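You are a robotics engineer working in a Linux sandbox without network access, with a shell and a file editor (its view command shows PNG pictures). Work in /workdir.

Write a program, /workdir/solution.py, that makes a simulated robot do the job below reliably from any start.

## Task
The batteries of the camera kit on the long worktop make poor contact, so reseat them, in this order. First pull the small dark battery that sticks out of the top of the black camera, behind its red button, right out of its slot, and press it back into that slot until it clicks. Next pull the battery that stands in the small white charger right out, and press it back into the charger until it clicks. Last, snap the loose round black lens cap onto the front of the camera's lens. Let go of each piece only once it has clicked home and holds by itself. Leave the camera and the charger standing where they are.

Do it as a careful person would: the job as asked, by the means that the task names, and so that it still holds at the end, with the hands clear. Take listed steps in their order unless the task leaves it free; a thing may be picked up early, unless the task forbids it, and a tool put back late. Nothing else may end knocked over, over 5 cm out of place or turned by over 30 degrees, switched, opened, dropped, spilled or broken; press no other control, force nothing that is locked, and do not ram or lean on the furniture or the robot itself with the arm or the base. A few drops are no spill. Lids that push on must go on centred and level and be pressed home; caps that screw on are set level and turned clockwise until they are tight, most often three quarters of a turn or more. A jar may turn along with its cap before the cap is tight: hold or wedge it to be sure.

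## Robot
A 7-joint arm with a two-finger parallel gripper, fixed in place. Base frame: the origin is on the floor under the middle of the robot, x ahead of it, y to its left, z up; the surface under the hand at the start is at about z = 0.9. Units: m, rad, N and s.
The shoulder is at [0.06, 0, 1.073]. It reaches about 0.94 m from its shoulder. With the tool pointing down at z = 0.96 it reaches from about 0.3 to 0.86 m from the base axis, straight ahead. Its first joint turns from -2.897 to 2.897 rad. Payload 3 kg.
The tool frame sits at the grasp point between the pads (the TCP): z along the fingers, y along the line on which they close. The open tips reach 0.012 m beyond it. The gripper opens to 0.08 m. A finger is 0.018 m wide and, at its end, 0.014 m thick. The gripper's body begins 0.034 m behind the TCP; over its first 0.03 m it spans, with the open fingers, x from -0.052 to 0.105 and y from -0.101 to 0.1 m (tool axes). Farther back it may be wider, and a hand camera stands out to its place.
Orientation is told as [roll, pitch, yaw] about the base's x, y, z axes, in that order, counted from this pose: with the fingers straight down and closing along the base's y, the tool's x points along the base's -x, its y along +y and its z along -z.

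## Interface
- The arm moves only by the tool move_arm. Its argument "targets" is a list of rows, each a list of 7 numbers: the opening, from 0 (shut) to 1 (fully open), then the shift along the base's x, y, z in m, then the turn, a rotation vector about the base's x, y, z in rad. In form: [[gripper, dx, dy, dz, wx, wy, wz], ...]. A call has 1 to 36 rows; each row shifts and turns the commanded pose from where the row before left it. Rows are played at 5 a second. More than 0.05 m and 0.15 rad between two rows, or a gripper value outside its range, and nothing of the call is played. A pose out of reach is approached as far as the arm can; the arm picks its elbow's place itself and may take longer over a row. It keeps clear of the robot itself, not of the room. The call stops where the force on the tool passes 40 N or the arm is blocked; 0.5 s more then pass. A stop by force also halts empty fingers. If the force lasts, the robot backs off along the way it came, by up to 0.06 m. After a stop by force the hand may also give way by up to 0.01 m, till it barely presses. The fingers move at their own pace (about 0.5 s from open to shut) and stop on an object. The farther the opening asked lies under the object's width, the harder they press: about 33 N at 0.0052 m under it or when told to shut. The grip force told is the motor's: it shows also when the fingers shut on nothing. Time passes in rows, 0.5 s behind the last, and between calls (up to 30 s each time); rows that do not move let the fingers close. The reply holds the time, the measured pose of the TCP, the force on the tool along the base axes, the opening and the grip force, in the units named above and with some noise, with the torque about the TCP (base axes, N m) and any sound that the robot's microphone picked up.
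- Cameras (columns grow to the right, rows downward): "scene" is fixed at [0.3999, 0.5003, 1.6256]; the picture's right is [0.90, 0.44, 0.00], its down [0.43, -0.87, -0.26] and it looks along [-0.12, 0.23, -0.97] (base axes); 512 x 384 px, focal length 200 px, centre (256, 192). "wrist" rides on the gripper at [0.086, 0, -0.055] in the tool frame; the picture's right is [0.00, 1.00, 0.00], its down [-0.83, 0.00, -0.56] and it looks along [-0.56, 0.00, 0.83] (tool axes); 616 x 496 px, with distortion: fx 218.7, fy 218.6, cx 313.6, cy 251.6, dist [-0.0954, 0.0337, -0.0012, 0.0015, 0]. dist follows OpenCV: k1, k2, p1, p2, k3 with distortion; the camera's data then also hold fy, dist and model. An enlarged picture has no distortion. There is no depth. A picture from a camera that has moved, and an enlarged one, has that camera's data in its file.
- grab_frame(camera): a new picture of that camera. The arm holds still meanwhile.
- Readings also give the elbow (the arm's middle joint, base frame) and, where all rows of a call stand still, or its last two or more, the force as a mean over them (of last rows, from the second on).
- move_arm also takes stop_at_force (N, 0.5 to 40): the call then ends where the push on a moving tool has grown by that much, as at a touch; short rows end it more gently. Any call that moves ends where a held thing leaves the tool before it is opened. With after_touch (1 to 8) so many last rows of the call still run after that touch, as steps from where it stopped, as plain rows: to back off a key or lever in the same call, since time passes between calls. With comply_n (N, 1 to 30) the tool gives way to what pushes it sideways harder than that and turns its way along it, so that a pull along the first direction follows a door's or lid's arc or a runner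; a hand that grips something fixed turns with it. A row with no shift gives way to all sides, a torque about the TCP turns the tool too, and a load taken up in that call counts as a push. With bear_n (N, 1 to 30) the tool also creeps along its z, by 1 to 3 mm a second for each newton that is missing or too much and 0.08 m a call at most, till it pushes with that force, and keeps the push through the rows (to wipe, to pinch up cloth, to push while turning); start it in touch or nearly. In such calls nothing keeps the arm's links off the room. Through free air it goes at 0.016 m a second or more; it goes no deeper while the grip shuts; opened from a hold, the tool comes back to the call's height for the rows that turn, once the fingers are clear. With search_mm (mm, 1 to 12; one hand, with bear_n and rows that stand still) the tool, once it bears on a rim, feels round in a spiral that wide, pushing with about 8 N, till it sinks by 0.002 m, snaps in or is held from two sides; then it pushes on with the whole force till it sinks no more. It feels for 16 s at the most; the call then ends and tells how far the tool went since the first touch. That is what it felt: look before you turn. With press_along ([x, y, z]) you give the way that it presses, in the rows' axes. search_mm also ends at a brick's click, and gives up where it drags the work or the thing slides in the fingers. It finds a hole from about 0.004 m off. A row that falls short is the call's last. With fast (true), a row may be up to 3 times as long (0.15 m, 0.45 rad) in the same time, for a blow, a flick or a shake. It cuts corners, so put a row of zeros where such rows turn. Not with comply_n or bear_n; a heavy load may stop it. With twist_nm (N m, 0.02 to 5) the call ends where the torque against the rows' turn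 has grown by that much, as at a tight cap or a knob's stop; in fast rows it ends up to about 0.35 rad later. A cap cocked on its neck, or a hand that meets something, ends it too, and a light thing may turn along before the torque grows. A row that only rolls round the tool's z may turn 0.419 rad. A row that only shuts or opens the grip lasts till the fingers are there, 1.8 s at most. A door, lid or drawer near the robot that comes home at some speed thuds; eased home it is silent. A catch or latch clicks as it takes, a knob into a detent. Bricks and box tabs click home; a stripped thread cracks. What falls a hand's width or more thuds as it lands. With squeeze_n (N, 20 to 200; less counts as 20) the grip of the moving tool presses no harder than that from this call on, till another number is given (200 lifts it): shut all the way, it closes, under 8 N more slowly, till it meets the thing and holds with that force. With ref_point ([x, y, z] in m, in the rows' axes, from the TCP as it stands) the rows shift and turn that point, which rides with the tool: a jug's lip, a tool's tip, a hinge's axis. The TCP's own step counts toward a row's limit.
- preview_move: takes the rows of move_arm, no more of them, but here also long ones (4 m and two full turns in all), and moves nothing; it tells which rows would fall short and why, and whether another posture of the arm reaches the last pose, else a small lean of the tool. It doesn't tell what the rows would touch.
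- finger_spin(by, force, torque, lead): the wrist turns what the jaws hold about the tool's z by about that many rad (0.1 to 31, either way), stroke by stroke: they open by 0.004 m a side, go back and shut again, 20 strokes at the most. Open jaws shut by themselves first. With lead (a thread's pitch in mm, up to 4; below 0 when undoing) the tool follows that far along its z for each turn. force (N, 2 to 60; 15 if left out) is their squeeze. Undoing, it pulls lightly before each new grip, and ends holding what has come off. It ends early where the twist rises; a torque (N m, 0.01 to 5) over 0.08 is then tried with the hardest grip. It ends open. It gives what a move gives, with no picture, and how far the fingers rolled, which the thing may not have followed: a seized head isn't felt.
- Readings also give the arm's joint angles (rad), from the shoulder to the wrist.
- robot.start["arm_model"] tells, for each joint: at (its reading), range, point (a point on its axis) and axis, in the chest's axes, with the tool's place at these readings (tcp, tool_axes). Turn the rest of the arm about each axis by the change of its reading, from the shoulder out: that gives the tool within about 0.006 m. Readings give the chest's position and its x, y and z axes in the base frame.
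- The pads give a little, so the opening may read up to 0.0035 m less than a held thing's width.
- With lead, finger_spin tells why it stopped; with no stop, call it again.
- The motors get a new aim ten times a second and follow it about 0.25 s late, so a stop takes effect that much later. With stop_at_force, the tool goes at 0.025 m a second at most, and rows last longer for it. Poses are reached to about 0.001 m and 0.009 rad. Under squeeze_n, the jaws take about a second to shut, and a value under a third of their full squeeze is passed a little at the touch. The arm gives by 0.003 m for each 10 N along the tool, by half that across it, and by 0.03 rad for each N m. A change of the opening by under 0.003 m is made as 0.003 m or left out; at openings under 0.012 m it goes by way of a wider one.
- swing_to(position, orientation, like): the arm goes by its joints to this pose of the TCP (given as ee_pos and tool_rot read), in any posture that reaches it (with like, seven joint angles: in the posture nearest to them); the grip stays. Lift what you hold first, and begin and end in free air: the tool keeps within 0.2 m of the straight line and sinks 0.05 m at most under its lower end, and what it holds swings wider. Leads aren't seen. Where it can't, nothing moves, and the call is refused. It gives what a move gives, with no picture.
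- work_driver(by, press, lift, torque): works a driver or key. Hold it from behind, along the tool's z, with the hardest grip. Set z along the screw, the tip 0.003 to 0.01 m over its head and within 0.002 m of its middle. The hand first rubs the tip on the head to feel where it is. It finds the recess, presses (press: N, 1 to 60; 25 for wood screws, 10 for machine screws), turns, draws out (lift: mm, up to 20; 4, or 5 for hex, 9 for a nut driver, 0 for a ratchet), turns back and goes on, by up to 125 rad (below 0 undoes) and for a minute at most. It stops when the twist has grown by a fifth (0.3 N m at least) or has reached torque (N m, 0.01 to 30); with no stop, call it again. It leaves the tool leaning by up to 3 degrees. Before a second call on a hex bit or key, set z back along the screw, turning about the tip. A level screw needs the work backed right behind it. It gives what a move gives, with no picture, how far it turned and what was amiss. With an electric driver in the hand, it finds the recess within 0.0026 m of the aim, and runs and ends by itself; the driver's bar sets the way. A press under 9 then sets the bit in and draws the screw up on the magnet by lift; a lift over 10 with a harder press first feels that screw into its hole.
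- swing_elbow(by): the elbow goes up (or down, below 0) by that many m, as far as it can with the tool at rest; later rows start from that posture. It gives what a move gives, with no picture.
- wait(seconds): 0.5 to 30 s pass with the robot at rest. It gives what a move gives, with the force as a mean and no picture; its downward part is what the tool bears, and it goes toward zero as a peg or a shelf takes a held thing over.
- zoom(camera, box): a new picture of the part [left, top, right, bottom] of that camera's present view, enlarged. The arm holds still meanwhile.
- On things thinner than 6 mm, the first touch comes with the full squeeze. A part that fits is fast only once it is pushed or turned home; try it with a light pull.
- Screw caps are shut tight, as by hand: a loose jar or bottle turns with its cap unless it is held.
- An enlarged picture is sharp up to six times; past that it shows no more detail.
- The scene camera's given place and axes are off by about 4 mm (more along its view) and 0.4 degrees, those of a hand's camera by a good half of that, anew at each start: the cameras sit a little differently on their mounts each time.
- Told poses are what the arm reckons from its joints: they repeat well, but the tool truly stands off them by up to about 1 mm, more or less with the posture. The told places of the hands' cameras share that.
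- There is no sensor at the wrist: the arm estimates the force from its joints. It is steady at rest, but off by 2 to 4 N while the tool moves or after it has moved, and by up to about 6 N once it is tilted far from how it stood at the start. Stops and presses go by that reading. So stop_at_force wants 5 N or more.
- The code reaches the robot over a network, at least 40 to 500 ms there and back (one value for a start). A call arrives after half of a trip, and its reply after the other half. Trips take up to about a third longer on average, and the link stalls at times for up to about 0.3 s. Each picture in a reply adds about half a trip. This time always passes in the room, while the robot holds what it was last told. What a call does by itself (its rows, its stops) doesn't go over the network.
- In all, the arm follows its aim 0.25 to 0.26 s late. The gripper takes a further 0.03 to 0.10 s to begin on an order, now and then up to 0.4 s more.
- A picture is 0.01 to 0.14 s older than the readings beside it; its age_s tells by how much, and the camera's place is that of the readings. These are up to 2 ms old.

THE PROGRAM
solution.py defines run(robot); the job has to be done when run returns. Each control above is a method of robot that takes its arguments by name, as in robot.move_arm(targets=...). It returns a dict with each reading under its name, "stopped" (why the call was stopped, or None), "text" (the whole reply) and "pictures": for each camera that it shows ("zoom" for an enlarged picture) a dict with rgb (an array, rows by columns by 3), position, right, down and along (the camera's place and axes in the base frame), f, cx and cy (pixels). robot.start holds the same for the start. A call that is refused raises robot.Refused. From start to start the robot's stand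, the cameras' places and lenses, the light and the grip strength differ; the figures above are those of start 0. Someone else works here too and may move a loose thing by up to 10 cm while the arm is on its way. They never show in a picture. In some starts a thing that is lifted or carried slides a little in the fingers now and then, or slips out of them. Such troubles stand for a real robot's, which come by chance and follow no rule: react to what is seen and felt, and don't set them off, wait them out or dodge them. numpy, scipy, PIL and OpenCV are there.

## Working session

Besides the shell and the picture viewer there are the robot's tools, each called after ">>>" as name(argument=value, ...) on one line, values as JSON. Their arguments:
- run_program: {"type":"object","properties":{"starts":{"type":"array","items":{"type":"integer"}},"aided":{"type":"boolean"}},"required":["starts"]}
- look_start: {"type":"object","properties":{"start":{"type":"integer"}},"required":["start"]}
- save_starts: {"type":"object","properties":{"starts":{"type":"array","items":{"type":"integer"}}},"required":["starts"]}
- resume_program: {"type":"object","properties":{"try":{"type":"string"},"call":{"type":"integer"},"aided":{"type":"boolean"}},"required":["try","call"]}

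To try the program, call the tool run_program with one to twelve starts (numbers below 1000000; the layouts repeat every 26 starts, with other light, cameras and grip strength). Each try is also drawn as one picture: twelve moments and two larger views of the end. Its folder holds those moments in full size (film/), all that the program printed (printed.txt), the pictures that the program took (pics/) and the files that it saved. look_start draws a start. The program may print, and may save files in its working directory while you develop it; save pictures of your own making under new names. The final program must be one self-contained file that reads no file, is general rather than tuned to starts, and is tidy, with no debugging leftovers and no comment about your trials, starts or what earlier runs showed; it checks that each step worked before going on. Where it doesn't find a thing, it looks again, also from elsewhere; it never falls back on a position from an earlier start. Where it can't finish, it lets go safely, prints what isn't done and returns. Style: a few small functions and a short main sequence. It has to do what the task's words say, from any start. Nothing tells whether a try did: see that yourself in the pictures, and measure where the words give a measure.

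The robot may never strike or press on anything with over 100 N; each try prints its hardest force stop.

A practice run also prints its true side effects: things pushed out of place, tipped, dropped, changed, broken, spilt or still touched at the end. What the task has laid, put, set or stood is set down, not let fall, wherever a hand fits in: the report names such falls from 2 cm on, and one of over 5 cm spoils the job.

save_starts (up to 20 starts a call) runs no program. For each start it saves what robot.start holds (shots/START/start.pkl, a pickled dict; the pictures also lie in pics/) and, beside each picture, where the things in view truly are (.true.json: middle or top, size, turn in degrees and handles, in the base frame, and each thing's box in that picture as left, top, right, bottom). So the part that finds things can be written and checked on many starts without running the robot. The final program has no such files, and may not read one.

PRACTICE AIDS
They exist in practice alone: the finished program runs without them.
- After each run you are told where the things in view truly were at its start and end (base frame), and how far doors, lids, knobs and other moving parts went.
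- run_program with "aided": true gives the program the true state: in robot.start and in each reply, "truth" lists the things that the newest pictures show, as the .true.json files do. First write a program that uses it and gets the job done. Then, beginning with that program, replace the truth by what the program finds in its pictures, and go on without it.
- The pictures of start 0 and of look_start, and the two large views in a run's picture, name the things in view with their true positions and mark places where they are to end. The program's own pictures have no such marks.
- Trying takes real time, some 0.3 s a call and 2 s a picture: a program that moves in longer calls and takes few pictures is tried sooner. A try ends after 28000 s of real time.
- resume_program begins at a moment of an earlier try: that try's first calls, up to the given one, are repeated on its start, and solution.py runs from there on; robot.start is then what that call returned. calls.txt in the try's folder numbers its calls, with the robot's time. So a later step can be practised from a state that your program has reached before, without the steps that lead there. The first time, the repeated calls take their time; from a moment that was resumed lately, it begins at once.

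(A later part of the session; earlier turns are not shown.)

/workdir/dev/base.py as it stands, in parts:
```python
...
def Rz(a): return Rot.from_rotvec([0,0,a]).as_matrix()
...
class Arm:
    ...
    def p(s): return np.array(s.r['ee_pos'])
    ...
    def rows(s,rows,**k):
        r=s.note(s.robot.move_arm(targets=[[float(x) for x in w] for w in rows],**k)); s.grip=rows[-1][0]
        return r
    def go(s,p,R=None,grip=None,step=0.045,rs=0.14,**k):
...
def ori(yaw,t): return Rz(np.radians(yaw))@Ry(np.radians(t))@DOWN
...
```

View /workdir/m.png

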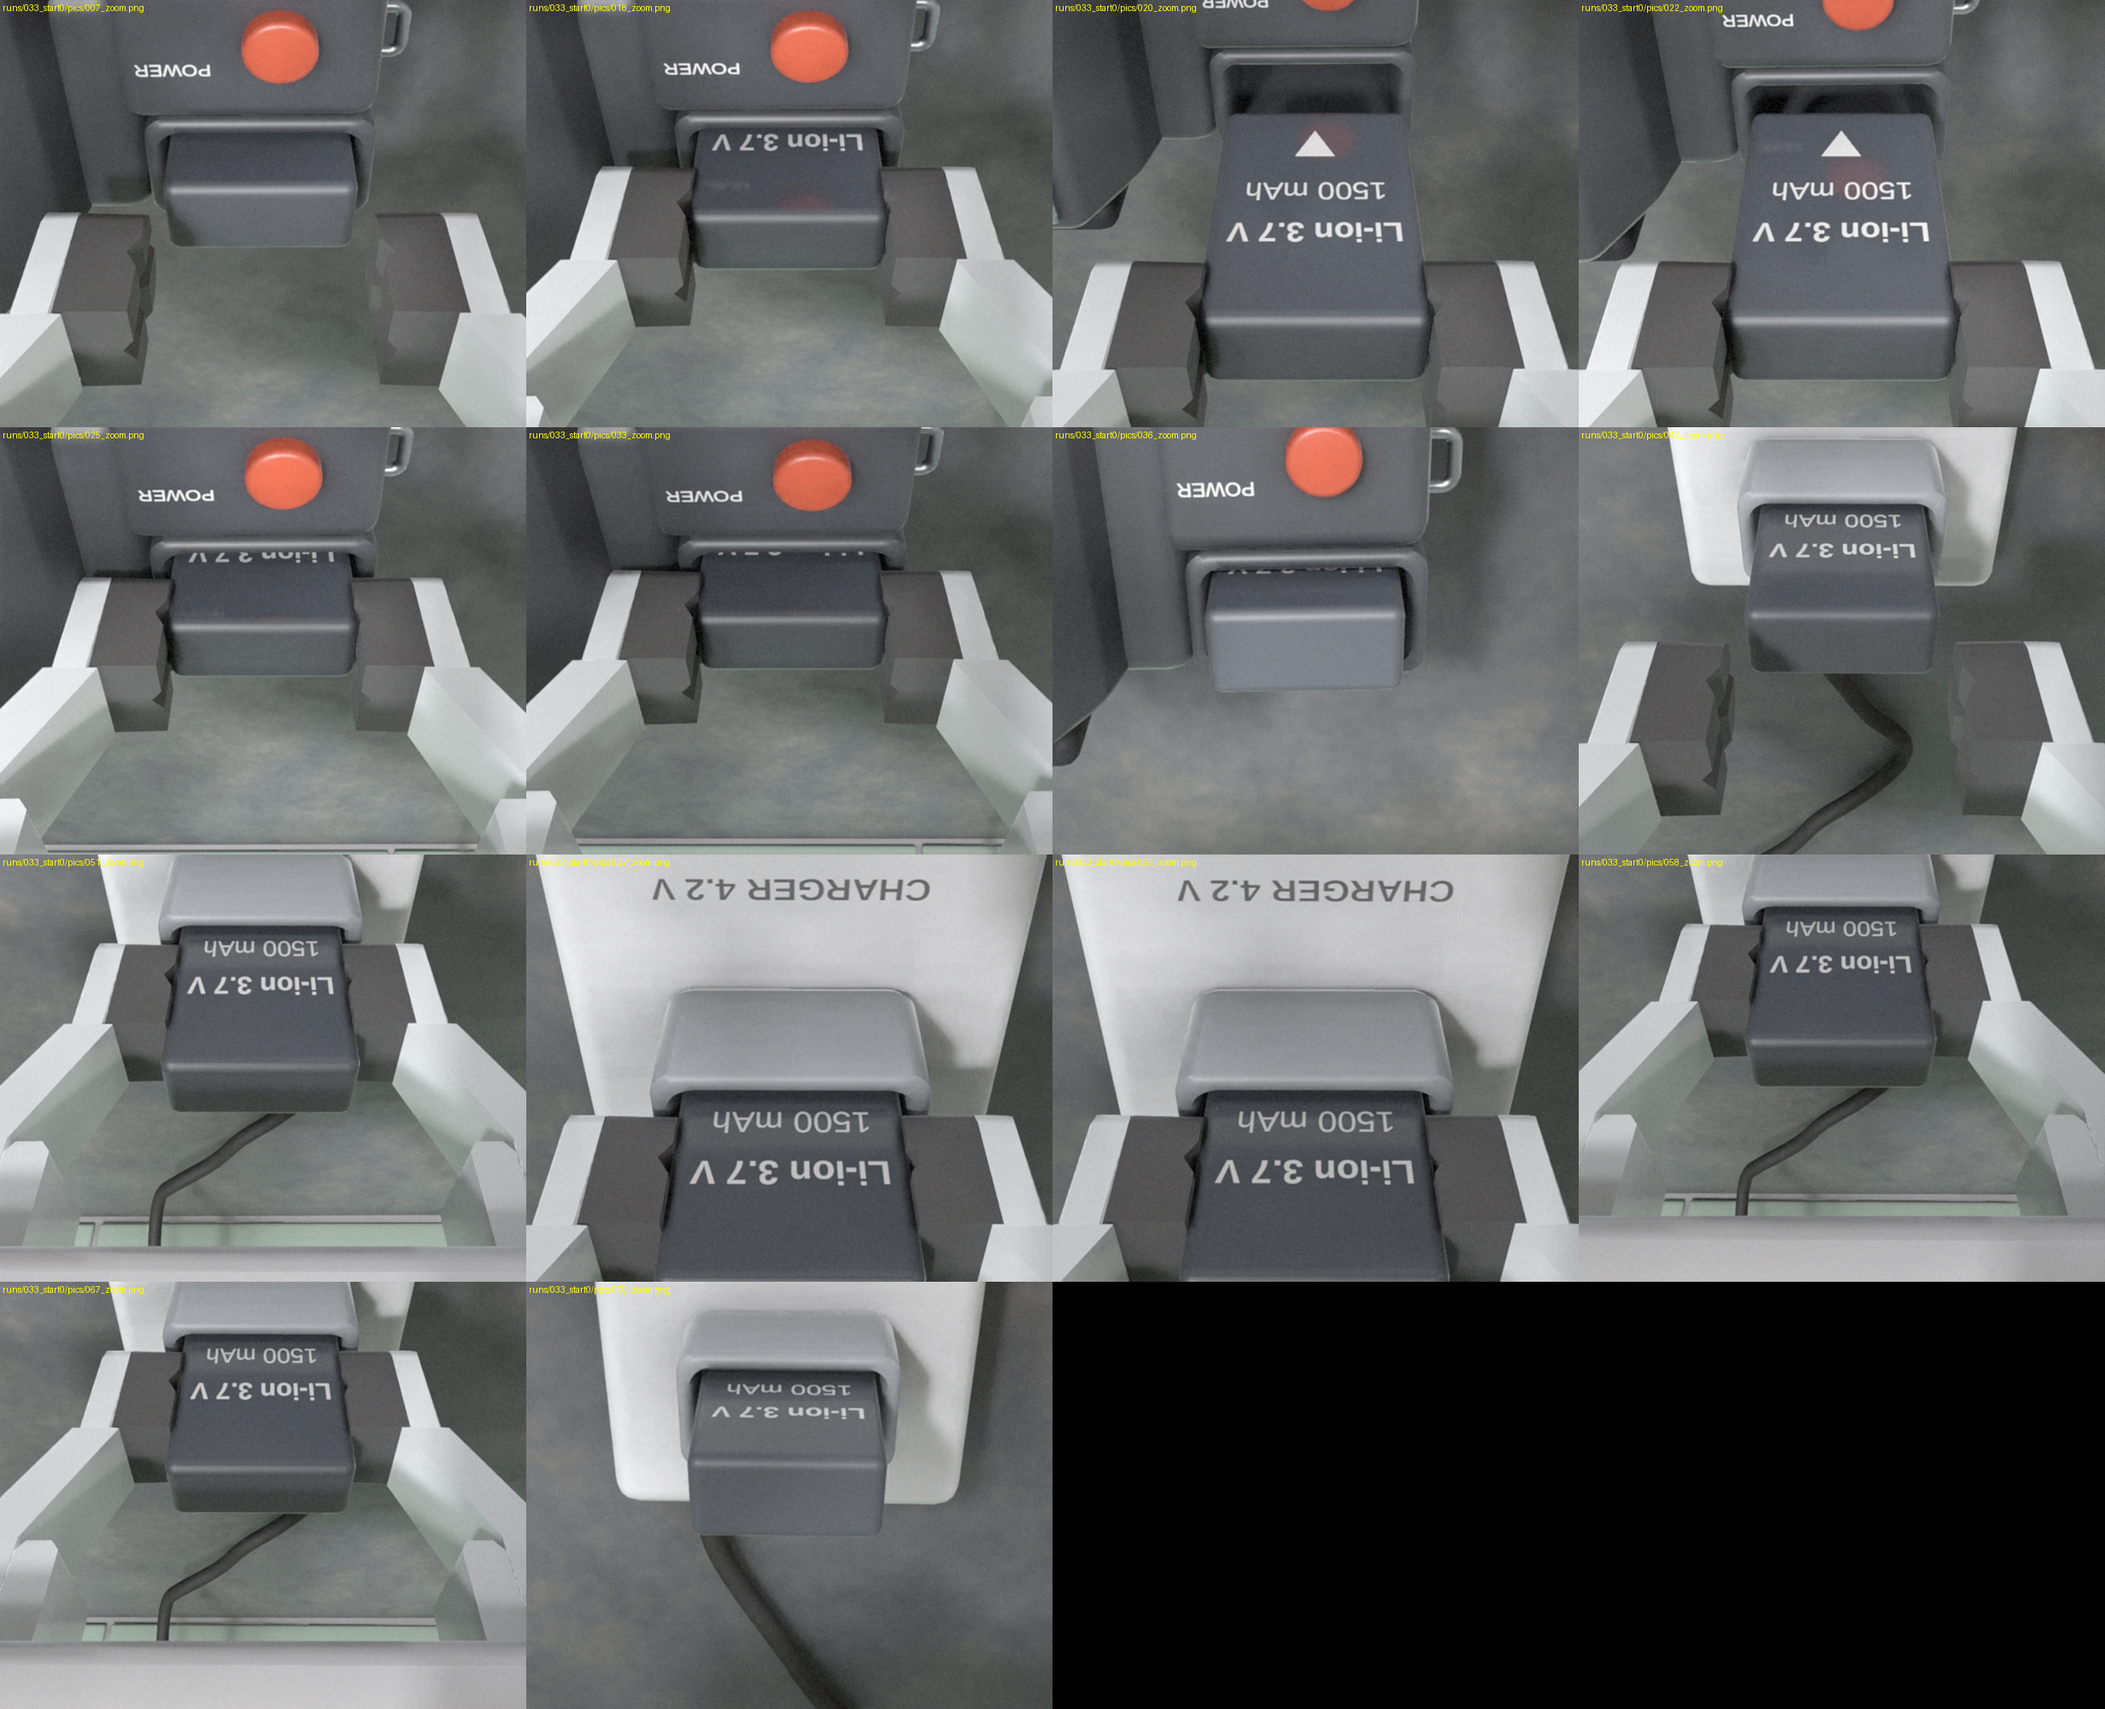

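```bash
cd /workdir; ls; ls dev; cat dev/base.py; cat dev/e23.py; cat runs/033_start0/printed.txt
```

```text
dev
m.png
m_scene_0.png
m_scene_18.png
m_scene_9.png
m_wrist_0.png
m_wrist_18.png
m_wrist_9.png
pics
runs
shots
solution.py
start0
summ.py
base.py
cal1.py
cal2.py
dim1.py
e009.npy
e1.py
e10.py
e11.py
e12.py
e13.py
e14.py
e15.py
e16.py
e17.py
e18.py
e19.py
e2.py
e20.py
e21.py
e22.py
e23.py
e3.py
e4.py
e5.py
e6.py
e7.py
e8.py
e9.py
geo.py
last.sh
mont.py
tap.py
import numpy as np, cv2, pickle
from scipy.spatial.transform import Rotation as Rot
DOWN=np.diag([-1.,1.,-1.])
def Rz(a): return Rot.from_rotvec([0,0,a]).as_matrix()
def Rx(a): return Rot.from_rotvec([a,0,0]).as_matrix()
def Ry(a): return Rot.from_rotvec([0,a,0]).as_matrix()
class Arm:
    def __init__(s,robot):
        s.robot=robot; s.r=robot.start; s.grip=s.r['opening']/0.08; s.grip=min(1,s.grip); s.n=0; s.truth={}; s.note(s.r)
        P=dict(s.r.get('pictures') or {})
        for c in ('scene','wrist'):
            if c not in P: P[c]=s.note(robot.grab_frame(camera=c))['pictures'][c]
        s.ref=dict(s.r,pictures=P)
    def note(s,r):
        for t in r.get('truth',[]) or []: s.truth[t['name']]=t
        if 'ee_pos' in r: s.r=r
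        return r
    @property
    def p(s): return np.array(s.r['ee_pos'])
    @property
    def R(s): return Rot.from_euler('xyz',s.r['tool_rot']).as_matrix()@DOWN
    def rows(s,rows,**k):
        r=s.note(s.robot.move_arm(targets=[[float(x) for x in w] for w in rows],**k)); s.grip=rows[-1][0]
        return r
    def go(s,p,R=None,grip=None,step=0.045,rs=0.14,**k):
        g=s.grip if grip is None else grip
        d=np.array(p)-s.p; w=np.zeros(3) if R is None else Rot.from_matrix(R@s.R.T).as_rotvec()
        n=int(max(1,np.ceil(np.linalg.norm(d)/step),np.ceil(np.linalg.norm(w)/rs)))
        row=[g,*(d/n),*(w/n)]
        while n>0:
            r=s.rows([row]*min(n,36),**k); n-=36
            if r['stopped']: print('STOP',r['stopped']); break
        return r
    def show(s,tag=''):
        r=s.r; print(tag,'t',r['clock'],r['ee_pos'],r['tool_rot'],'F',r['force'],'M',r['moment'],'op',r['opening'],r['grasp_force'],r['stopped'], [l for l in r['text'].split('\n') if 'sound' in l or 'hear' in l])
    def zoom_at(s,P,half=51):
        pic=s.robot.grab_frame(camera='wrist')['pictures']['wrist']
        u,v=project(pic,np.array([P]))[0]
        hv=half*496/616
        u=np.clip(u,half,616-half); v=np.clip(v,hv,496-hv)
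        z=s.note(s.robot.zoom(camera='wrist',box=[int(u-half),int(v-hv),int(u+half),int(v+hv)]))
        return z['pictures']['zoom']
def project(pic,P):
    d=np.asarray(P)-pic['position']
    z=d@pic['along']; x=d@pic['right']/z; y=d@pic['down']/z
    if pic.get('dist') is not None:
        k1,k2,p1,p2,k3=pic['dist']; r2=x*x+y*y; k=1+k1*r2+k2*r2*r2+k3*r2**3
        x,y=x*k+2*p1*x*y+p2*(r2+2*x*x),y*k+p1*(r2+2*y*y)+2*p2*x*y
    return np.stack([pic['cx']+pic['f']*x,pic['cy']+pic.get('fy',pic['f'])*y],-1)
CAM_T=np.array([0.086,0,-0.055]); CAM_A=np.array([-0.5625,0,0.8268])
def view_pose(P,R,dist):
    return np.array(P)-R@(CAM_T+CAM_A*dist)
def extra(r):
    std=('clock','ee_pos','tool_rot','force:','moment','opening','grasp_force','joint angles','elbow','joints allow','chest')
    return [l for l in r['text'].split('\n') if not l.startswith(std)]
def show(s,tag=''):
    r=s.r; print(tag,'t',r['clock'],r['ee_pos'],r['tool_rot'],'F',r['force'],'M',r['moment'],'op',r['opening'],r['grasp_force'],r['stopped'],extra(r))
Arm.show=show
def fine(s,p,R,n=3,tol=0.0003,**k):
    for i in range(n):
        s.go(p,R,**k)
        if np.linalg.norm(s.p-p)<tol and Rot.from_matrix(R@s.R.T).magnitude()<0.003: break
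Arm.fine=fine
def tr(s,*names):
    return ' | '.join((f"ring {s.truth[n]['now']}" if 'now' in s.truth[n] else f"{n[:8]}: {s.truth[n]['centre']} y{s.truth[n].get('yaw')} t{s.truth[n].get('tilt')}") for n in names if n in s.truth)
Arm.tr=tr
def show(s,tag=''):
    r=s.r; print(tag,'t',r['clock'],r['ee_pos'],r['tool_rot'],'F',r['force'],'M',r['moment'],'op',r['opening'],r['grasp_force'],(r['stopped'] or '')[:60],[e[:200] for e in extra(r) if not e.startswith(('stopped','mean'))], s.tr(*s.watch))
Arm.show=show; Arm.watch=()
def zoom_box(s,P,rad,save=None):
    """zoom on a sphere, without an extra frame"""
    w=s.ref['pictures']['wrist']
    R0=Rot.from_euler('xyz',s.ref['tool_rot']).as_matrix()@DOWN; p0=np.array(s.ref['ee_pos'])
    Q=s.R@R0.T
    pic=dict(w,position=s.p+Q@(w['position']-p0),right=Q@w['right'],down=Q@w['down'],along=Q@w['along'],dist=None)
    u,v=project(pic,np.array([P]))[0]; h=max(52,rad*w['f']/((P-pic['position'])@pic['along'])); hv=h*496/616
    u=np.clip(u,h,616-h); v=np.clip(v,hv,496-hv)
    z=s.note(s.robot.zoom(camera='wrist',box=[int(u-h),int(v-hv),int(u+h),int(v+hv)]))
    pic=z['pictures']['zoom']
    if save: pickle.dump(dict(pic,p=s.p,R=s.R,opening=s.r['opening'],truth=s.truth),open(save+'.pkl','wb'))
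    return pic
Arm.zb=zoom_box
def ori(yaw,t): return Rz(np.radians(yaw))@Ry(np.radians(t))@DOWN
def sz(s,P,half=45):
    w=s.ref['pictures']['scene']; u,v=project(w,np.array([P]))[0]
    return s.note(s.robot.zoom(camera='scene',box=[int(u-half),int(v-half*.75),int(u+half),int(v+half*.75)]))
Arm.sz=sz
CORNER=np.array([-0.009,0,0.012])
def heard(r): return [l[7:] for l in r['text'].split('\n') if 'heard' in l]
def reseat(a,host,name,stick,depth):
    a.watch=(host,name)
    a.note(a.robot.grab_frame(camera='wrist'))
    t=a.truth[name]; top=np.array(t['centre'])+[0,0,0.02]; yaw=a.truth[host]['yaw']; K=Rz(np.radians(yaw)); u=K[:,0]
    R=ori(yaw+90,0)
    a.go(top+[0,0,0.06],R,grip=0.41)
    a.go(top+[0,0,0.018],R); a.go(top+[0,0,0.016],R); a.zb(top,0.04); a.show('above')
    a.rows([[0.41,0,0,-0.002,0,0,0]]*20,stop_at_force=6); a.show('touch'); p0=a.p
    a.rows([[0,0,0,0,0,0,0]]*3); a.show('shut')
    a.rows([[0,0,0,-0.003,0,0,0]]*3); a.show('push')
    for s in range(6):
        a.rows([[0,0,0,0,*(u*0.02)]]); a.show('tilt'); 
        if 'pop' in a.r['text']: break
    a.rows([[0,0,0,0.004,0,0,0]]*3); a.show('unpush')
    a.rows([[0,0,0,0.002,*(-u*0.02*(s+1))]]); a.zb(top,0.04); a.show('level')
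    a.go(p0+[0,0,depth+0.012],R,step=0.008); a.zb(a.p-[0,0,0.025],0.04,name.replace(' ','')); a.show('out')
    a.go(p0+[0,0,depth+0.004],R,step=0.008); a.zb(a.p-[0,0,0.025],0.04); a.show('near')
    n=int((depth+0.014)/0.002)
    a.rows([[0,0,0,-0.002,0,0,0]]*n,stop_at_force=6); a.zb(top,0.04); a.show('in')
    for i in range(6):
        if 'snap' in a.r['text']: break
        a.rows([[0,0,0,-0.003,0,0,0]]); a.show('press')
    a.rows([[0,0,0,0.003*i,0,0,0]]); a.zb(top,0.04); a.show('unpress')
    a.rows([[0.41,0,0,0,0,0,0]]*2); a.show('open')
    a.go(a.p+[0,0,0.08],R,step=0.02); a.zb(top,0.04); a.show('clear')
def run(robot):
    a=Arm(robot)
    c=np.array(a.truth['camera']['centre']); yaw=a.truth['camera']['yaw']; K=Rz(np.radians(yaw))
    a.go(c+K@[-0.05,-0.1,0.17],ori(yaw+90,0))
    reseat(a,'camera','camera battery',0.010,0.030)
    reseat(a,'battery charger','spare battery',0.024,0.016)
above t 6.5 [0.3113, 0.6492, 0.9976] [0.003, 0.0, 1.567] F [0.8, -0.3, -0.7] M [0.03, 0.16, 0.08] op 0.0329 0.1  [] camera: [0.36, 0.626, 0.948] y0.0 t0 | camera b: [0.311, 0.649, 0.962] y0.0 t0
touch t 9.3 [0.3106, 0.649, 0.984] [0.003, 0.0, 1.569] F [-0.7, -0.9, -0.5] M [0.13, 0.06, 0.09] op 0.0327 0.1 stopped in row 10: the force on the tool changed by as much  [] camera: [0.36, 0.626, 0.948] y0.0 t0 | camera b: [0.311, 0.65, 0.962] y0.0 t0
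shut t 10.8 [0.311, 0.6492, 0.985] [0.004, 0.0, 1.567] F [0.2, -1.9, 1.0] M [0.21, 0.21, -0.11] op 0.0292 33.0  ['heard: pop'] camera: [0.36, 0.626, 0.948] y0.0 t0 | camera b: [0.311, 0.649, 0.963] y0.0 t0
push t 12.0 [0.3111, 0.6494, 0.9845] [0.003, -0.003, 1.567] F [-1.5, -3.7, 14.2] M [0.03, 0.29, -0.09] op 0.0292 33.1  ['heard: snap'] camera: [0.36, 0.626, 0.948] y0.0 t0 | camera b: [0.311, 0.65, 0.963] y0.0 t0
tilt t 12.8 [0.3113, 0.6493, 0.9845] [-0.002, -0.021, 1.568] F [-0.9, -5.0, 14.6] M [-0.14, 0.32, 0.01] op 0.0292 33.4  [] camera: [0.36, 0.626, 0.948] y0.0 t0 | camera b: [0.311, 0.65, 0.963] y0.0 t0
tilt t 13.7 [0.3113, 0.6492, 0.9844] [-0.002, -0.038, 1.569] F [-1.2, -4.8, 14.3] M [-0.08, 0.14, 0.1] op 0.0292 33.2  [] camera: [0.36, 0.626, 0.948] y0.0 t0 | camera b: [0.311, 0.65, 0.963] y0.0 t0
tilt t 14.6 [0.3114, 0.6489, 0.9846] [-0.003, -0.061, 1.569] F [-1.7, -4.1, 13.1] M [-0.1, 0.09, 0.07] op 0.0292 33.5  ['heard: pop'] camera: [0.36, 0.626, 0.948] y0.0 t0 | camera b: [0.311, 0.65, 0.963] y0.0 t1
unpush t 15.8 [0.3111, 0.6489, 0.9866] [-0.002, -0.06, 1.569] F [-0.2, -0.7, -2.1] M [0.07, 0.03, 0.0] op 0.0292 32.4  [] camera: [0.36, 0.626, 0.948] y0.0 t0 | camera b: [0.311, 0.65, 0.965] y0.0 t1
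level t 16.6 [0.3114, 0.6494, 0.989] [0.0, -0.003, 1.568] F [1.3, -1.2, -1.2] M [0.18, 0.06, -0.02] op 0.0292 32.8  [] camera: [0.36, 0.626, 0.948] y0.0 t0 | camera b: [0.311, 0.649, 0.967] y0.0 t2
out t 18.5 [0.3101, 0.6479, 1.0259] [-0.004, 0.002, 1.569] F [1.0, -0.1, -2.4] M [-0.1, 0.07, -0.1] op 0.0292 32.4  [] camera: [0.36, 0.626, 0.948] y1.0 t0 | camera b: [0.31, 0.648, 1.005] y0.0 t2
near t 19.5 [0.3109, 0.6496, 1.018] [0.0, -0.002, 1.569] F [0.1, -0.9, -1.0] M [0.1, -0.06, 0.01] op 0.0292 33.2  [] camera: [0.36, 0.626, 0.948] y1.0 t0 | camera b: [0.311, 0.649, 0.996] y0.0 t2
in t 24.4 [0.3113, 0.6498, 0.9854] [0.0, -0.004, 1.569] F [0.8, 0.0, 0.4] M [-0.03, 0.0, -0.05] op 0.0292 33.4 stopped in row 20: the force on the tool changed by as much  [] camera: [0.36, 0.626, 0.948] y0.0 t0 | camera b: [0.311, 0.649, 0.964] y0.0 t2
press t 25.4 [0.3111, 0.6497, 0.985] [-0.001, -0.007, 1.569] F [0.4, -1.6, 5.1] M [-0.02, 0.04, -0.06] op 0.0292 32.5  [] camera: [0.36, 0.626, 0.948] y0.0 t0 | camera b: [0.311, 0.649, 0.963] y0.0 t2
press t 26.2 [0.3112, 0.6499, 0.9849] [-0.001, -0.007, 1.569] F [-0.3, -3.1, 9.8] M [-0.01, 0.0, -0.04] op 0.0292 33.3  [] camera: [0.36, 0.626, 0.948] y0.0 t0 | camera b: [0.311, 0.65, 0.963] y0.0 t2
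press t 27.1 [0.3115, 0.6505, 0.9848] [0.0, -0.005, 1.569] F [-0.1, -3.4, 13.5] M [-0.01, 0.0, -0.03] op 0.0292 33.1  [] camera: [0.36, 0.626, 0.948] y0.0 t0 | camera b: [0.311, 0.65, 0.963] y0.0 t2
press t 27.9 [0.3115, 0.6501, 0.9847] [-0.002, -0.011, 1.569] F [-0.2, -3.5, 18.0] M [0.08, 0.06, 0.0] op 0.0292 33.2  [] camera: [0.36, 0.626, 0.948] y0.0 t0 | camera b: [0.311, 0.65, 0.963] y0.0 t2
press t 28.8 [0.3114, 0.6504, 0.9846] [-0.002, -0.012, 1.569] F [-0.9, -4.7, 23.0] M [0.03, 0.03, -0.02] op 0.0292 32.9  ['heard: snap'] camera: [0.36, 0.626, 0.948] y0.0 t1 | camera b: [0.311, 0.65, 0.963] y0.0 t2
unpress t 29.6 [0.3109, 0.6496, 0.9846] [-0.002, -0.005, 1.571] F [1.0, 0.2, -0.9] M [0.27, -0.04, -0.02] op 0.0292 33.1  [] camera: [0.36, 0.625, 0.949] y0.0 t1 | camera b: [0.311, 0.649, 0.963] y0.0 t2
open t 30.9 [0.3111, 0.6495, 0.9846] [0.003, 0.0, 1.571] F [0.6, -0.3, -1.1] M [-0.07, 0.05, -0.04] op 0.0332 0.0  [] camera: [0.361, 0.626, 0.948] y1.0 t0 | camera b: [0.312, 0.649, 0.963] y1.0 t0
clear t 32.3 [0.3109, 0.6494, 1.0646] [0.003, 0.0, 1.571] F [1.6, -0.9, -1.3] M [0.0, 0.23, 0.0] op 0.0332 0.0  [] camera: [0.361, 0.627, 0.948] y1.0 t0 | camera b: [0.312, 0.649, 0.963] y1.0 t0
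above t 36.1 [0.1503, 0.682, 0.9831] [0.0, 0.002, 1.577] F [0.7, -0.5, -1.3] M [0.09, 0.0, -0.05] op 0.0332 0.2  [] battery : [0.15, 0.676, 0.921] y0.0 t0 | spare ba: [0.15, 0.682, 0.947] y0.0 t0
touch t 40.4 [0.1505, 0.6822, 0.9552] [0.0, 0.002, 1.577] F [0.2, 0.1, 0.1] M [-0.06, -0.08, 0.05] op 0.0332 0.1 stopped in row 17: the force on the tool changed by as much  [] battery : [0.15, 0.676, 0.921] y0.0 t0 | spare ba: [0.15, 0.682, 0.947] y0.0 t0
shut t 41.8 [0.1503, 0.6822, 0.9553] [0.0, 0.002, 1.577] F [-0.5, 0.0, -0.6] M [0.01, -0.12, 0.02] op 0.0294 33.2  [] battery : [0.15, 0.676, 0.922] y0.0 t0 | spare ba: [0.15, 0.682, 0.947] y0.0 t0
push t 43.1 [0.1503, 0.6822, 0.9552] [0.0, 0.0, 1.577] F [-0.9, -5.2, 14.2] M [-0.21, -0.09, 0.01] op 0.0294 32.5  [] battery : [0.15, 0.676, 0.921] y0.0 t0 | spare ba: [0.15, 0.682, 0.947] y0.0 t0
tilt t 44.0 [0.1504, 0.6826, 0.9558] [0.004, -0.021, 1.576] F [0.0, -4.7, 15.8] M [-0.21, -0.16, -0.03] op 0.0294 33.0  ['heard: pop'] battery : [0.15, 0.676, 0.921] y0.0 t0 | spare ba: [0.15, 0.682, 0.948] y0.0 t1
unpush t 45.3 [0.1501, 0.6821, 0.9566] [0.005, -0.017, 1.576] F [0.7, -0.3, -3.5] M [0.03, -0.11, -0.12] op 0.0294 32.9  ['heard: snap'] battery : [0.15, 0.676, 0.923] y0.0 t1 | spare ba: [0.15, 0.682, 0.949] y0.0 t1
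level t 46.1 [0.1504, 0.6824, 0.9592] [0.005, 0.0, 1.576] F [1.3, -0.6, -3.2] M [0.1, 0.08, -0.14] op 0.0294 33.1  [] battery : [0.15, 0.675, 0.925] y0.0 t0 | spare ba: [0.15, 0.682, 0.952] y0.0 t0
out t 47.7 [0.1502, 0.6823, 0.984] [0.005, 0.0, 1.569] F [0.8, -0.4, -3.4] M [0.04, 0.15, -0.13] op 0.0294 33.5  [] battery : [0.15, 0.675, 0.95] y0.0 t0 | spare ba: [0.15, 0.682, 0.976] y0.0 t0
near t 49.0 [0.1506, 0.6821, 0.9748] [-0.001, -0.003, 1.569] F [1.2, -0.5, -2.4] M [0.14, 0.23, 0.24] op 0.0294 33.5  [] battery : [0.15, 0.675, 0.941] y0.0 t0 | spare ba: [0.15, 0.682, 0.967] y0.0 t0
in t 52.5 [0.1503, 0.6818, 0.9558] [-0.004, 0.0, 1.569] F [0.6, -0.5, -1.7] M [0.0, 0.13, 0.05] op 0.0294 33.3 stopped in row 14: the force on the tool changed by as much  [] battery : [0.15, 0.675, 0.922] y0.0 t0 | spare ba: [0.15, 0.681, 0.948] y0.0 t0
press t 53.6 [0.1505, 0.6817, 0.9556] [-0.002, -0.003, 1.569] F [0.9, -2.1, 3.1] M [0.03, 0.22, 0.08] op 0.0294 33.1  [] battery : [0.15, 0.675, 0.922] y0.0 t0 | spare ba: [0.15, 0.681, 0.948] y0.0 t0
press t 54.4 [0.1505, 0.6816, 0.9555] [0.0, -0.005, 1.569] F [0.4, -3.4, 6.8] M [0.01, 0.2, 0.06] op 0.0294 32.8  [] battery : [0.15, 0.675, 0.921] y0.0 t0 | spare ba: [0.15, 0.681, 0.948] y0.0 t0
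press t 55.2 [0.1505, 0.6816, 0.9555] [0.0, -0.005, 1.569] F [0.2, -5.0, 11.8] M [-0.05, 0.24, 0.07] op 0.0294 32.7  [] battery : [0.15, 0.675, 0.921] y0.0 t0 | spare ba: [0.15, 0.681, 0.948] y0.0 t0
press t 56.1 [0.1505, 0.6817, 0.9555] [-0.002, -0.005, 1.569] F [0.2, -6.9, 16.7] M [-0.12, 0.24, 0.06] op 0.0294 33.0  [] battery : [0.15, 0.675, 0.921] y0.0 t0 | spare ba: [0.15, 0.681, 0.948] y0.0 t0
press t 56.9 [0.1505, 0.6817, 0.9555] [-0.002, -0.005, 1.569] F [-0.2, -8.8, 21.8] M [-0.18, 0.22, 0.07] op 0.0294 32.7  [] battery : [0.15, 0.675, 0.921] y0.0 t0 | spare ba: [0.15, 0.681, 0.948] y0.0 t0
press t 57.8 [0.1505, 0.6817, 0.9554] [-0.001, -0.007, 1.568] F [-0.4, -10.4, 26.8] M [-0.22, 0.24, 0.04] op 0.0294 33.5  [] battery : [0.15, 0.675, 0.921] y0.0 t0 | spare ba: [0.15, 0.681, 0.948] y0.0 t0
unpress t 58.6 [0.1505, 0.682, 0.9555] [-0.003, -0.004, 1.568] F [0.3, -0.9, 1.2] M [0.03, 0.11, 0.03] op 0.0294 33.2  [] battery : [0.15, 0.675, 0.922] y0.0 t0 | spare ba: [0.15, 0.682, 0.948] y0.0 t0
open t 60.5 [0.1505, 0.6818, 0.9556] [-0.002, -0.002, 1.568] F [0.7, -0.1, -1.9] M [-0.04, 0.1, -0.03] op 0.0324 0.1  [] battery : [0.15, 0.675, 0.921] y0.0 t0 | spare ba: [0.15, 0.681, 0.948] y0.0 t0
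clear t 62.1 [0.1502, 0.6822, 1.0323] [-0.007, 0.002, 1.577] F [0.0, -0.5, -1.3] M [-0.03, 0.09, -0.01] op 0.0324 0.2  [] battery : [0.15, 0.675, 0.921] y0.0 t0 | spare ba: [0.15, 0.681, 0.948] y0.0 t0
```

```bash
cd /workdir; cat dev/tap.py; cat dev/e10.py; cat dev/geo.py; cat dev/mont.py; cat dev/last.sh; cat runs/033_start0/calls.txt
```

```text
def aim(a,off=(0,0,0)):
    a.zb(a.p,0.08)
    c=a.truth['camera']; yaw=np.radians(c['yaw']); K=Rz(yaw); k=a.truth['lens cap']
    Ct=a.R.T@(np.array(k['centre'])-a.p)
    now=np.degrees(np.arcsin(np.clip((a.R[:,2]@(K@[0,1,0])),-1,1)))
    L=np.array(c['centre'])+K@(np.array([0.002,-0.0665,-0.011])+off); n=K@[0,1,0]
    R=K@ori(90,-(now+90-k['tilt'])); return L-R@Ct,R,n
def heard(r): return [l[7:] for l in r['text'].split('\n') if 'heard' in l]
def popoff(a,n):
    for w in range(8):
        r=a.rows([[0,*(-n*0.003-[0,0,0.002]),0,0,0]])
        if 'pop' in r['text']: return True
    print('still on'); return False
def trial(a,run,steps,down=0,off=(0,0,0),ang=(0,0)):
    P,R,n=aim(a,np.array(off)/1000); u=np.cross(n,[0,0,1])
    Q=Rot.from_rotvec(np.radians(u*ang[0]+[0,0,ang[1]])).as_matrix(); C=R@a.R.T@(np.array(a.truth['lens cap']['centre'])-a.p); P=P+C-Q@C; R=Q@R
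    S=P-n*run/1000+[0,0,down*run/1000]
    a.go(S,R,step=0.03); a.go(S,R); c0=a.truth['camera']; e=np.round((a.p-S)*1000,1)
    r=a.rows([[0,*((n-[0,0,down])*d/1000),0,0,0] for d in steps],fast=True); a.zb(a.p,0.08); c=a.truth['camera']
    print(run,steps,*off,ang,'OK' if heard(r) else '--',*e,'mv',round(1000*(c['centre'][1]-c0['centre'][1])),'dy',c['yaw']-c0['yaw'],a.truth['lens cap']['tilt'])
    if heard(r)[-1:] and heard(r)[-1].endswith('snap'):
        r=a.rows([[0,0,0,0.001-off[2]/1000,0,0,0]]+[[0,*(-n*0.002),0,0,0]]*6); a.zb(a.p,0.08); print('    back',heard(r),round(1000*(a.truth['camera']['centre'][1]-c['centre'][1])),a.truth['camera']['tilt'])
        if not heard(r) and not popoff(a,n): return False
    a.rows([[0,*(-n*0.012),0,0,0]])
    return a.r['opening']>0.05 and c['centre'][1]<0.87
def run(robot):
    a=Arm(robot); a.watch=('camera','lens cap','lens focus ring'); a.grip=0
    for t in TR:
        if not trial(a,*t): return
def run(robot):
    a=Arm(robot); a.watch=('camera','lens cap')
    cap=np.array([0.55,0.45,0.9])
    a.go([0.4,0.4,1.1],ori(90,0))
    a.go([0.5,0.42,1.05],ori(190,0)); a.note(robot.grab_frame(camera='wrist'))
    cap=np.array(a.truth['lens cap']['centre']); cap[2]=0.9
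    R=ori(190,48)
    P=cap-R@CORNER
    a.go(P+[0,0,0.04],R,grip=0.9)
    a.go(P+[0,0,0.006],R)
    a.rows([[0.9,0,0,-0.002,0,0,0]]*10,stop_at_force=6); a.show('touch')
    a.rows([[0,0,0,0,0,0,0]]*4); a.show('shut'); a.zb(cap,0.05,'grip')
    Ct=a.R.T@(cap-a.p); Nt=a.R.T@np.array([0,0,-1.]); print('Ct',Ct,Nt)
    a.go(a.p+[0,0,0.06],step=0.02); a.show('lift'); a.zb(a.p+a.R@Ct,0.05,'held')
    R=ori(90,-42); L=np.array([0.362,0.567,0.937])
    P=L-R@Ct
    a.go(P+[0,-0.06,0.06],R,step=0.02,rs=0.08); a.show(); print(a.r['joint angles']); a.zb(a.p+a.R@Ct,0.05,'held2'); a.sz(a.p,25)
    a.go(P+[0,-0.03,0.0],R,step=0.02); a.show(); a.zb(a.p+a.R@Ct,0.06,'held3'); a.sz(a.p,25)
    a.go(P+[0,-0.008,0.0],R,step=0.01); a.show(); a.zb(a.p+a.R@Ct,0.06,'held4'); a.sz(a.p,25)
    for i in range(10):
        a.rows([[0,0,0.002,0,0,0,0]]); a.zb(a.p+a.R@Ct,0.06); a.show('push')
    a.sz(a.p,25)
import sys; sys.path.insert(0,'/workdir/dev')
from base import *
from PIL import Image, ImageDraw
from scipy.optimize import least_squares
def load(run,name): return pickle.load(open(f'/workdir/runs/{run}/{name}.pkl','rb'))
def corr(pic,e):
    """e: 3 shifts (camera axes), 3 turns (camera axes)"""
    A=np.stack([pic['right'],pic['down'],pic['along']],1)
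    B=A@Rot.from_rotvec(e[3:6]).as_matrix()
    return dict(pic,position=pic['position']+A@e[:3],right=B[:,0],down=B[:,1],along=B[:,2])
def rect(pic,O,U,V,w,h,res):
    a=(np.arange(int(w/res))+.5)*res-w/2; b=(np.arange(int(h/res))+.5)*res-h/2
    P=np.array(O)+a[None,:,None]*np.array(U)+b[:,None,None]*np.array(V)
    uv=project(pic,P).astype('f4')-0.5*0
    return cv2.remap(pic['rgb'],uv[...,0],uv[...,1],cv2.INTER_CUBIC)
def ray(pic,u,v):
    d=pic['along']+pic['right']*(u-pic['cx'])/pic['f']+pic['down']*(v-pic['cy'])/pic['f']; return d/np.linalg.norm(d)
def hit(pic,u,v,z):
    d=ray(pic,u,v); return pic['position']+d*(z-pic['position'][2])/d[2]
def gam(im,g=0.6): return (255*(im/255.)**g).astype('uint8')
def grid(im,w,h,res,step=0.005,O=(0,0),sx=1,sy=-1):
    I=Image.fromarray(im); D=ImageDraw.Draw(I,'RGBA')
    for k in range(-100,100):
        x=(k*step+w/2)/res; y=(k*step+h/2)/res
        c=(255,255,0,70 if k%2 else 130)
        if 0<=x<I.size[0]:
            D.line([x,0,x,I.size[1]],fill=c); 
            if k%2==0: D.text((x+1,0),f'{(O[0]+sx*k*step)*1000:.0f}',fill=(255,255,0,255))
        if 0<=y<I.size[1]:
            D.line([0,y,I.size[0],y],fill=c)
            if k%2==0: D.text((0,y+1),f'{(O[1]+sy*k*step)*1000:.0f}',fill=(255,255,0,255))
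    return np.array(I)
def tile(ims,cols,out='/workdir/m.png'):
    h=max(i.shape[0] for i in ims); w=max(i.shape[1] for i in ims)
    M=np.zeros((h*((len(ims)+cols-1)//cols),w*cols,3),'uint8')
    for i,im in enumerate(ims):
        if im.ndim==2: im=np.dstack([im]*3)
        M[i//cols*h:i//cols*h+im.shape[0],i%cols*w:i%cols*w+im.shape[1]]=im
    Image.fromarray(M).save(out)
import sys,glob
from PIL import Image,ImageDraw
import numpy as np
out=sys.argv[1]; cols=int(sys.argv[2]); gam=float(sys.argv[3]); fs=sys.argv[4:]
ims=[Image.open(f).convert('RGB') for f in fs]
w=max(i.size[0] for i in ims);h=max(i.size[1] for i in ims)
M=Image.new('RGB',(w*cols,h*((len(ims)+cols-1)//cols)))
for i,im in enumerate(ims):
    im=Image.fromarray((255*(np.array(im)/255.)**gam).astype('uint8'))
    ImageDraw.Draw(im).text((3,3),fs[i][-34:],fill=(255,255,0))
    M.paste(im,(i%cols*w,i//cols*h))
M.save(out)
d=$(ls -d runs/* | tail -1); echo $d; cut -c1-${2:-330} $d/printed.txt; python3 dev/mont.py m.png ${1:-3} 0.7 $d/pics/*zoom.png
1 3.1 s move_arm
2 3.2 s grab_frame
3 4.7 s move_arm
4 5.7 s move_arm
5 6.5 s move_arm
6 6.7 s zoom
7 9.3 s move_arm
8 10.8 s move_arm
9 12.0 s move_arm
10 12.8 s move_arm
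11 13.7 s move_arm
12 14.6 s move_arm
13 15.8 s move_arm
14 16.6 s move_arm
15 16.8 s zoom
16 18.5 s move_arm
17 18.6 s zoom
18 19.5 s move_arm
19 19.7 s zoom
20 24.4 s move_arm
21 24.5 s zoom
22 25.4 s move_arm
23 26.2 s move_arm
24 27.1 s move_arm
25 27.9 s move_arm
26 28.8 s move_arm
27 29.6 s move_arm
28 29.8 s zoom
29 30.9 s move_arm
30 32.3 s move_arm
31 32.4 s zoom
32 32.6 s grab_frame
33 34.3 s move_arm
34 35.3 s move_arm
35 36.1 s move_arm
36 36.3 s zoom
37 40.4 s move_arm
38 41.8 s move_arm
39 43.1 s move_arm
40 44.0 s move_arm
41 45.3 s move_arm
42 46.1 s move_arm
43 46.2 s zoom
44 47.7 s move_arm
45 47.9 s zoom
46 49.0 s move_arm
47 49.1 s zoom
48 52.5 s move_arm
49 52.6 s zoom
50 53.6 s move_arm
51 54.4 s move_arm
52 55.2 s move_arm
53 56.1 s move_arm
54 56.9 s move_arm
55 57.8 s move_arm
56 58.6 s move_arm
57 58.8 s zoom
58 60.5 s move_arm
59 62.1 s move_arm
60 62.3 s zoom
```

```bash
cd /workdir; cat > dev/lev.py <<'EOF'
def heard(r): return [l[7:].strip() for l in r['text'].split('\n') if 'heard' in l]
def lever(a,host,name,axis,th,push=0.009,ref=0.0,lift=0.006):
    a.zb(a.p,0.04)
    t=a.truth[name]; yaw=a.truth[host]['yaw']; K=Rz(np.radians(yaw)); ax=K[:,axis]; R=ori(yaw+90,0)
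    top=np.array(t['centre'])+[0,0,0.02]+K@OFF
    z0=RIM
    a.go([top[0],top[1],z0+0.005],R,grip=0.41)
    a.rows([[0.41,0,0,-0.002,0,0,0]]*8,stop_at_force=6); p0=a.p; log=[]
    log.append(heard(a.rows([[0,0,0,0,0,0,0]]*3)))
    log.append(heard(a.rows([[0,0,0,-push/3,0,0,0]]*3)))
    n=int(np.ceil(abs(th)/0.025))
    r=a.rows([[0,0,0,0,*(ax*th/n)]]*n,ref_point=[0,0,-ref]); log.append(heard(r)); s1=f"dz{1000*(a.p[2]-p0[2]):.1f} F{r['force']} {a.truth[host]['tilt']}/{a.truth[name]['tilt']}"
    log.append(heard(a.rows([[0,0,0,(push+0.003)/2,0,0,0]]*2)))
    log.append(heard(a.rows([[0,0,0,lift-0.003,*(-ax*th)]],ref_point=[0,0,-ref])))
    h=a.truth[host]; b=a.truth[name]
    print(axis,th,push,ref,'z0',p0[2],log,s1,'host',h['centre'],h['yaw'],'bat',b['centre'][2],'t',b['tilt'])
    a.rows([[0,0,0,-0.002,0,0,0]]*8,stop_at_force=6); hs=heard(a.r); i=0
    if b['centre'][2]-h['centre'][2]>DZ+0.002:
        while not hs and i<8:
            hs=heard(a.rows([[0,0,0,-0.003,0,0,0]])); i+=1
        print('     press',i,hs,a.r['force'][2])
        if i: a.rows([[0,0,0,0.003*i,0,0,0]])
    a.rows([[0.41,0,0,0,0,0,0]]*2+[[0.41,0,0,0.005,0,0,0]])
def run(robot):
    a=Arm(robot)
    for t in TR: lever(a,HOST,NAME,*t)
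EOF
cat dev/base.py dev/lev.py > solution.py; cat >> solution.py <<'EOF'
HOST,NAME,RIM,DZ,OFF='battery charger','spare battery',0.955,0.026,np.array([0.0003,0,0])
TR=[(0,0.04),(0,0.06),(0,0.08),(0,0.1),(0,0.14),(0,-0.06),(0,-0.1),(0,0.1,0.009,0.012),(0,-0.1,0.009,0.012),(1,0.04),(1,0.06),(1,-0.04),(1,-0.06),(1,0.08,0.009,0.012),(1,-0.08,0.009,0.012)]
EOF
```

```text
(no output)
```

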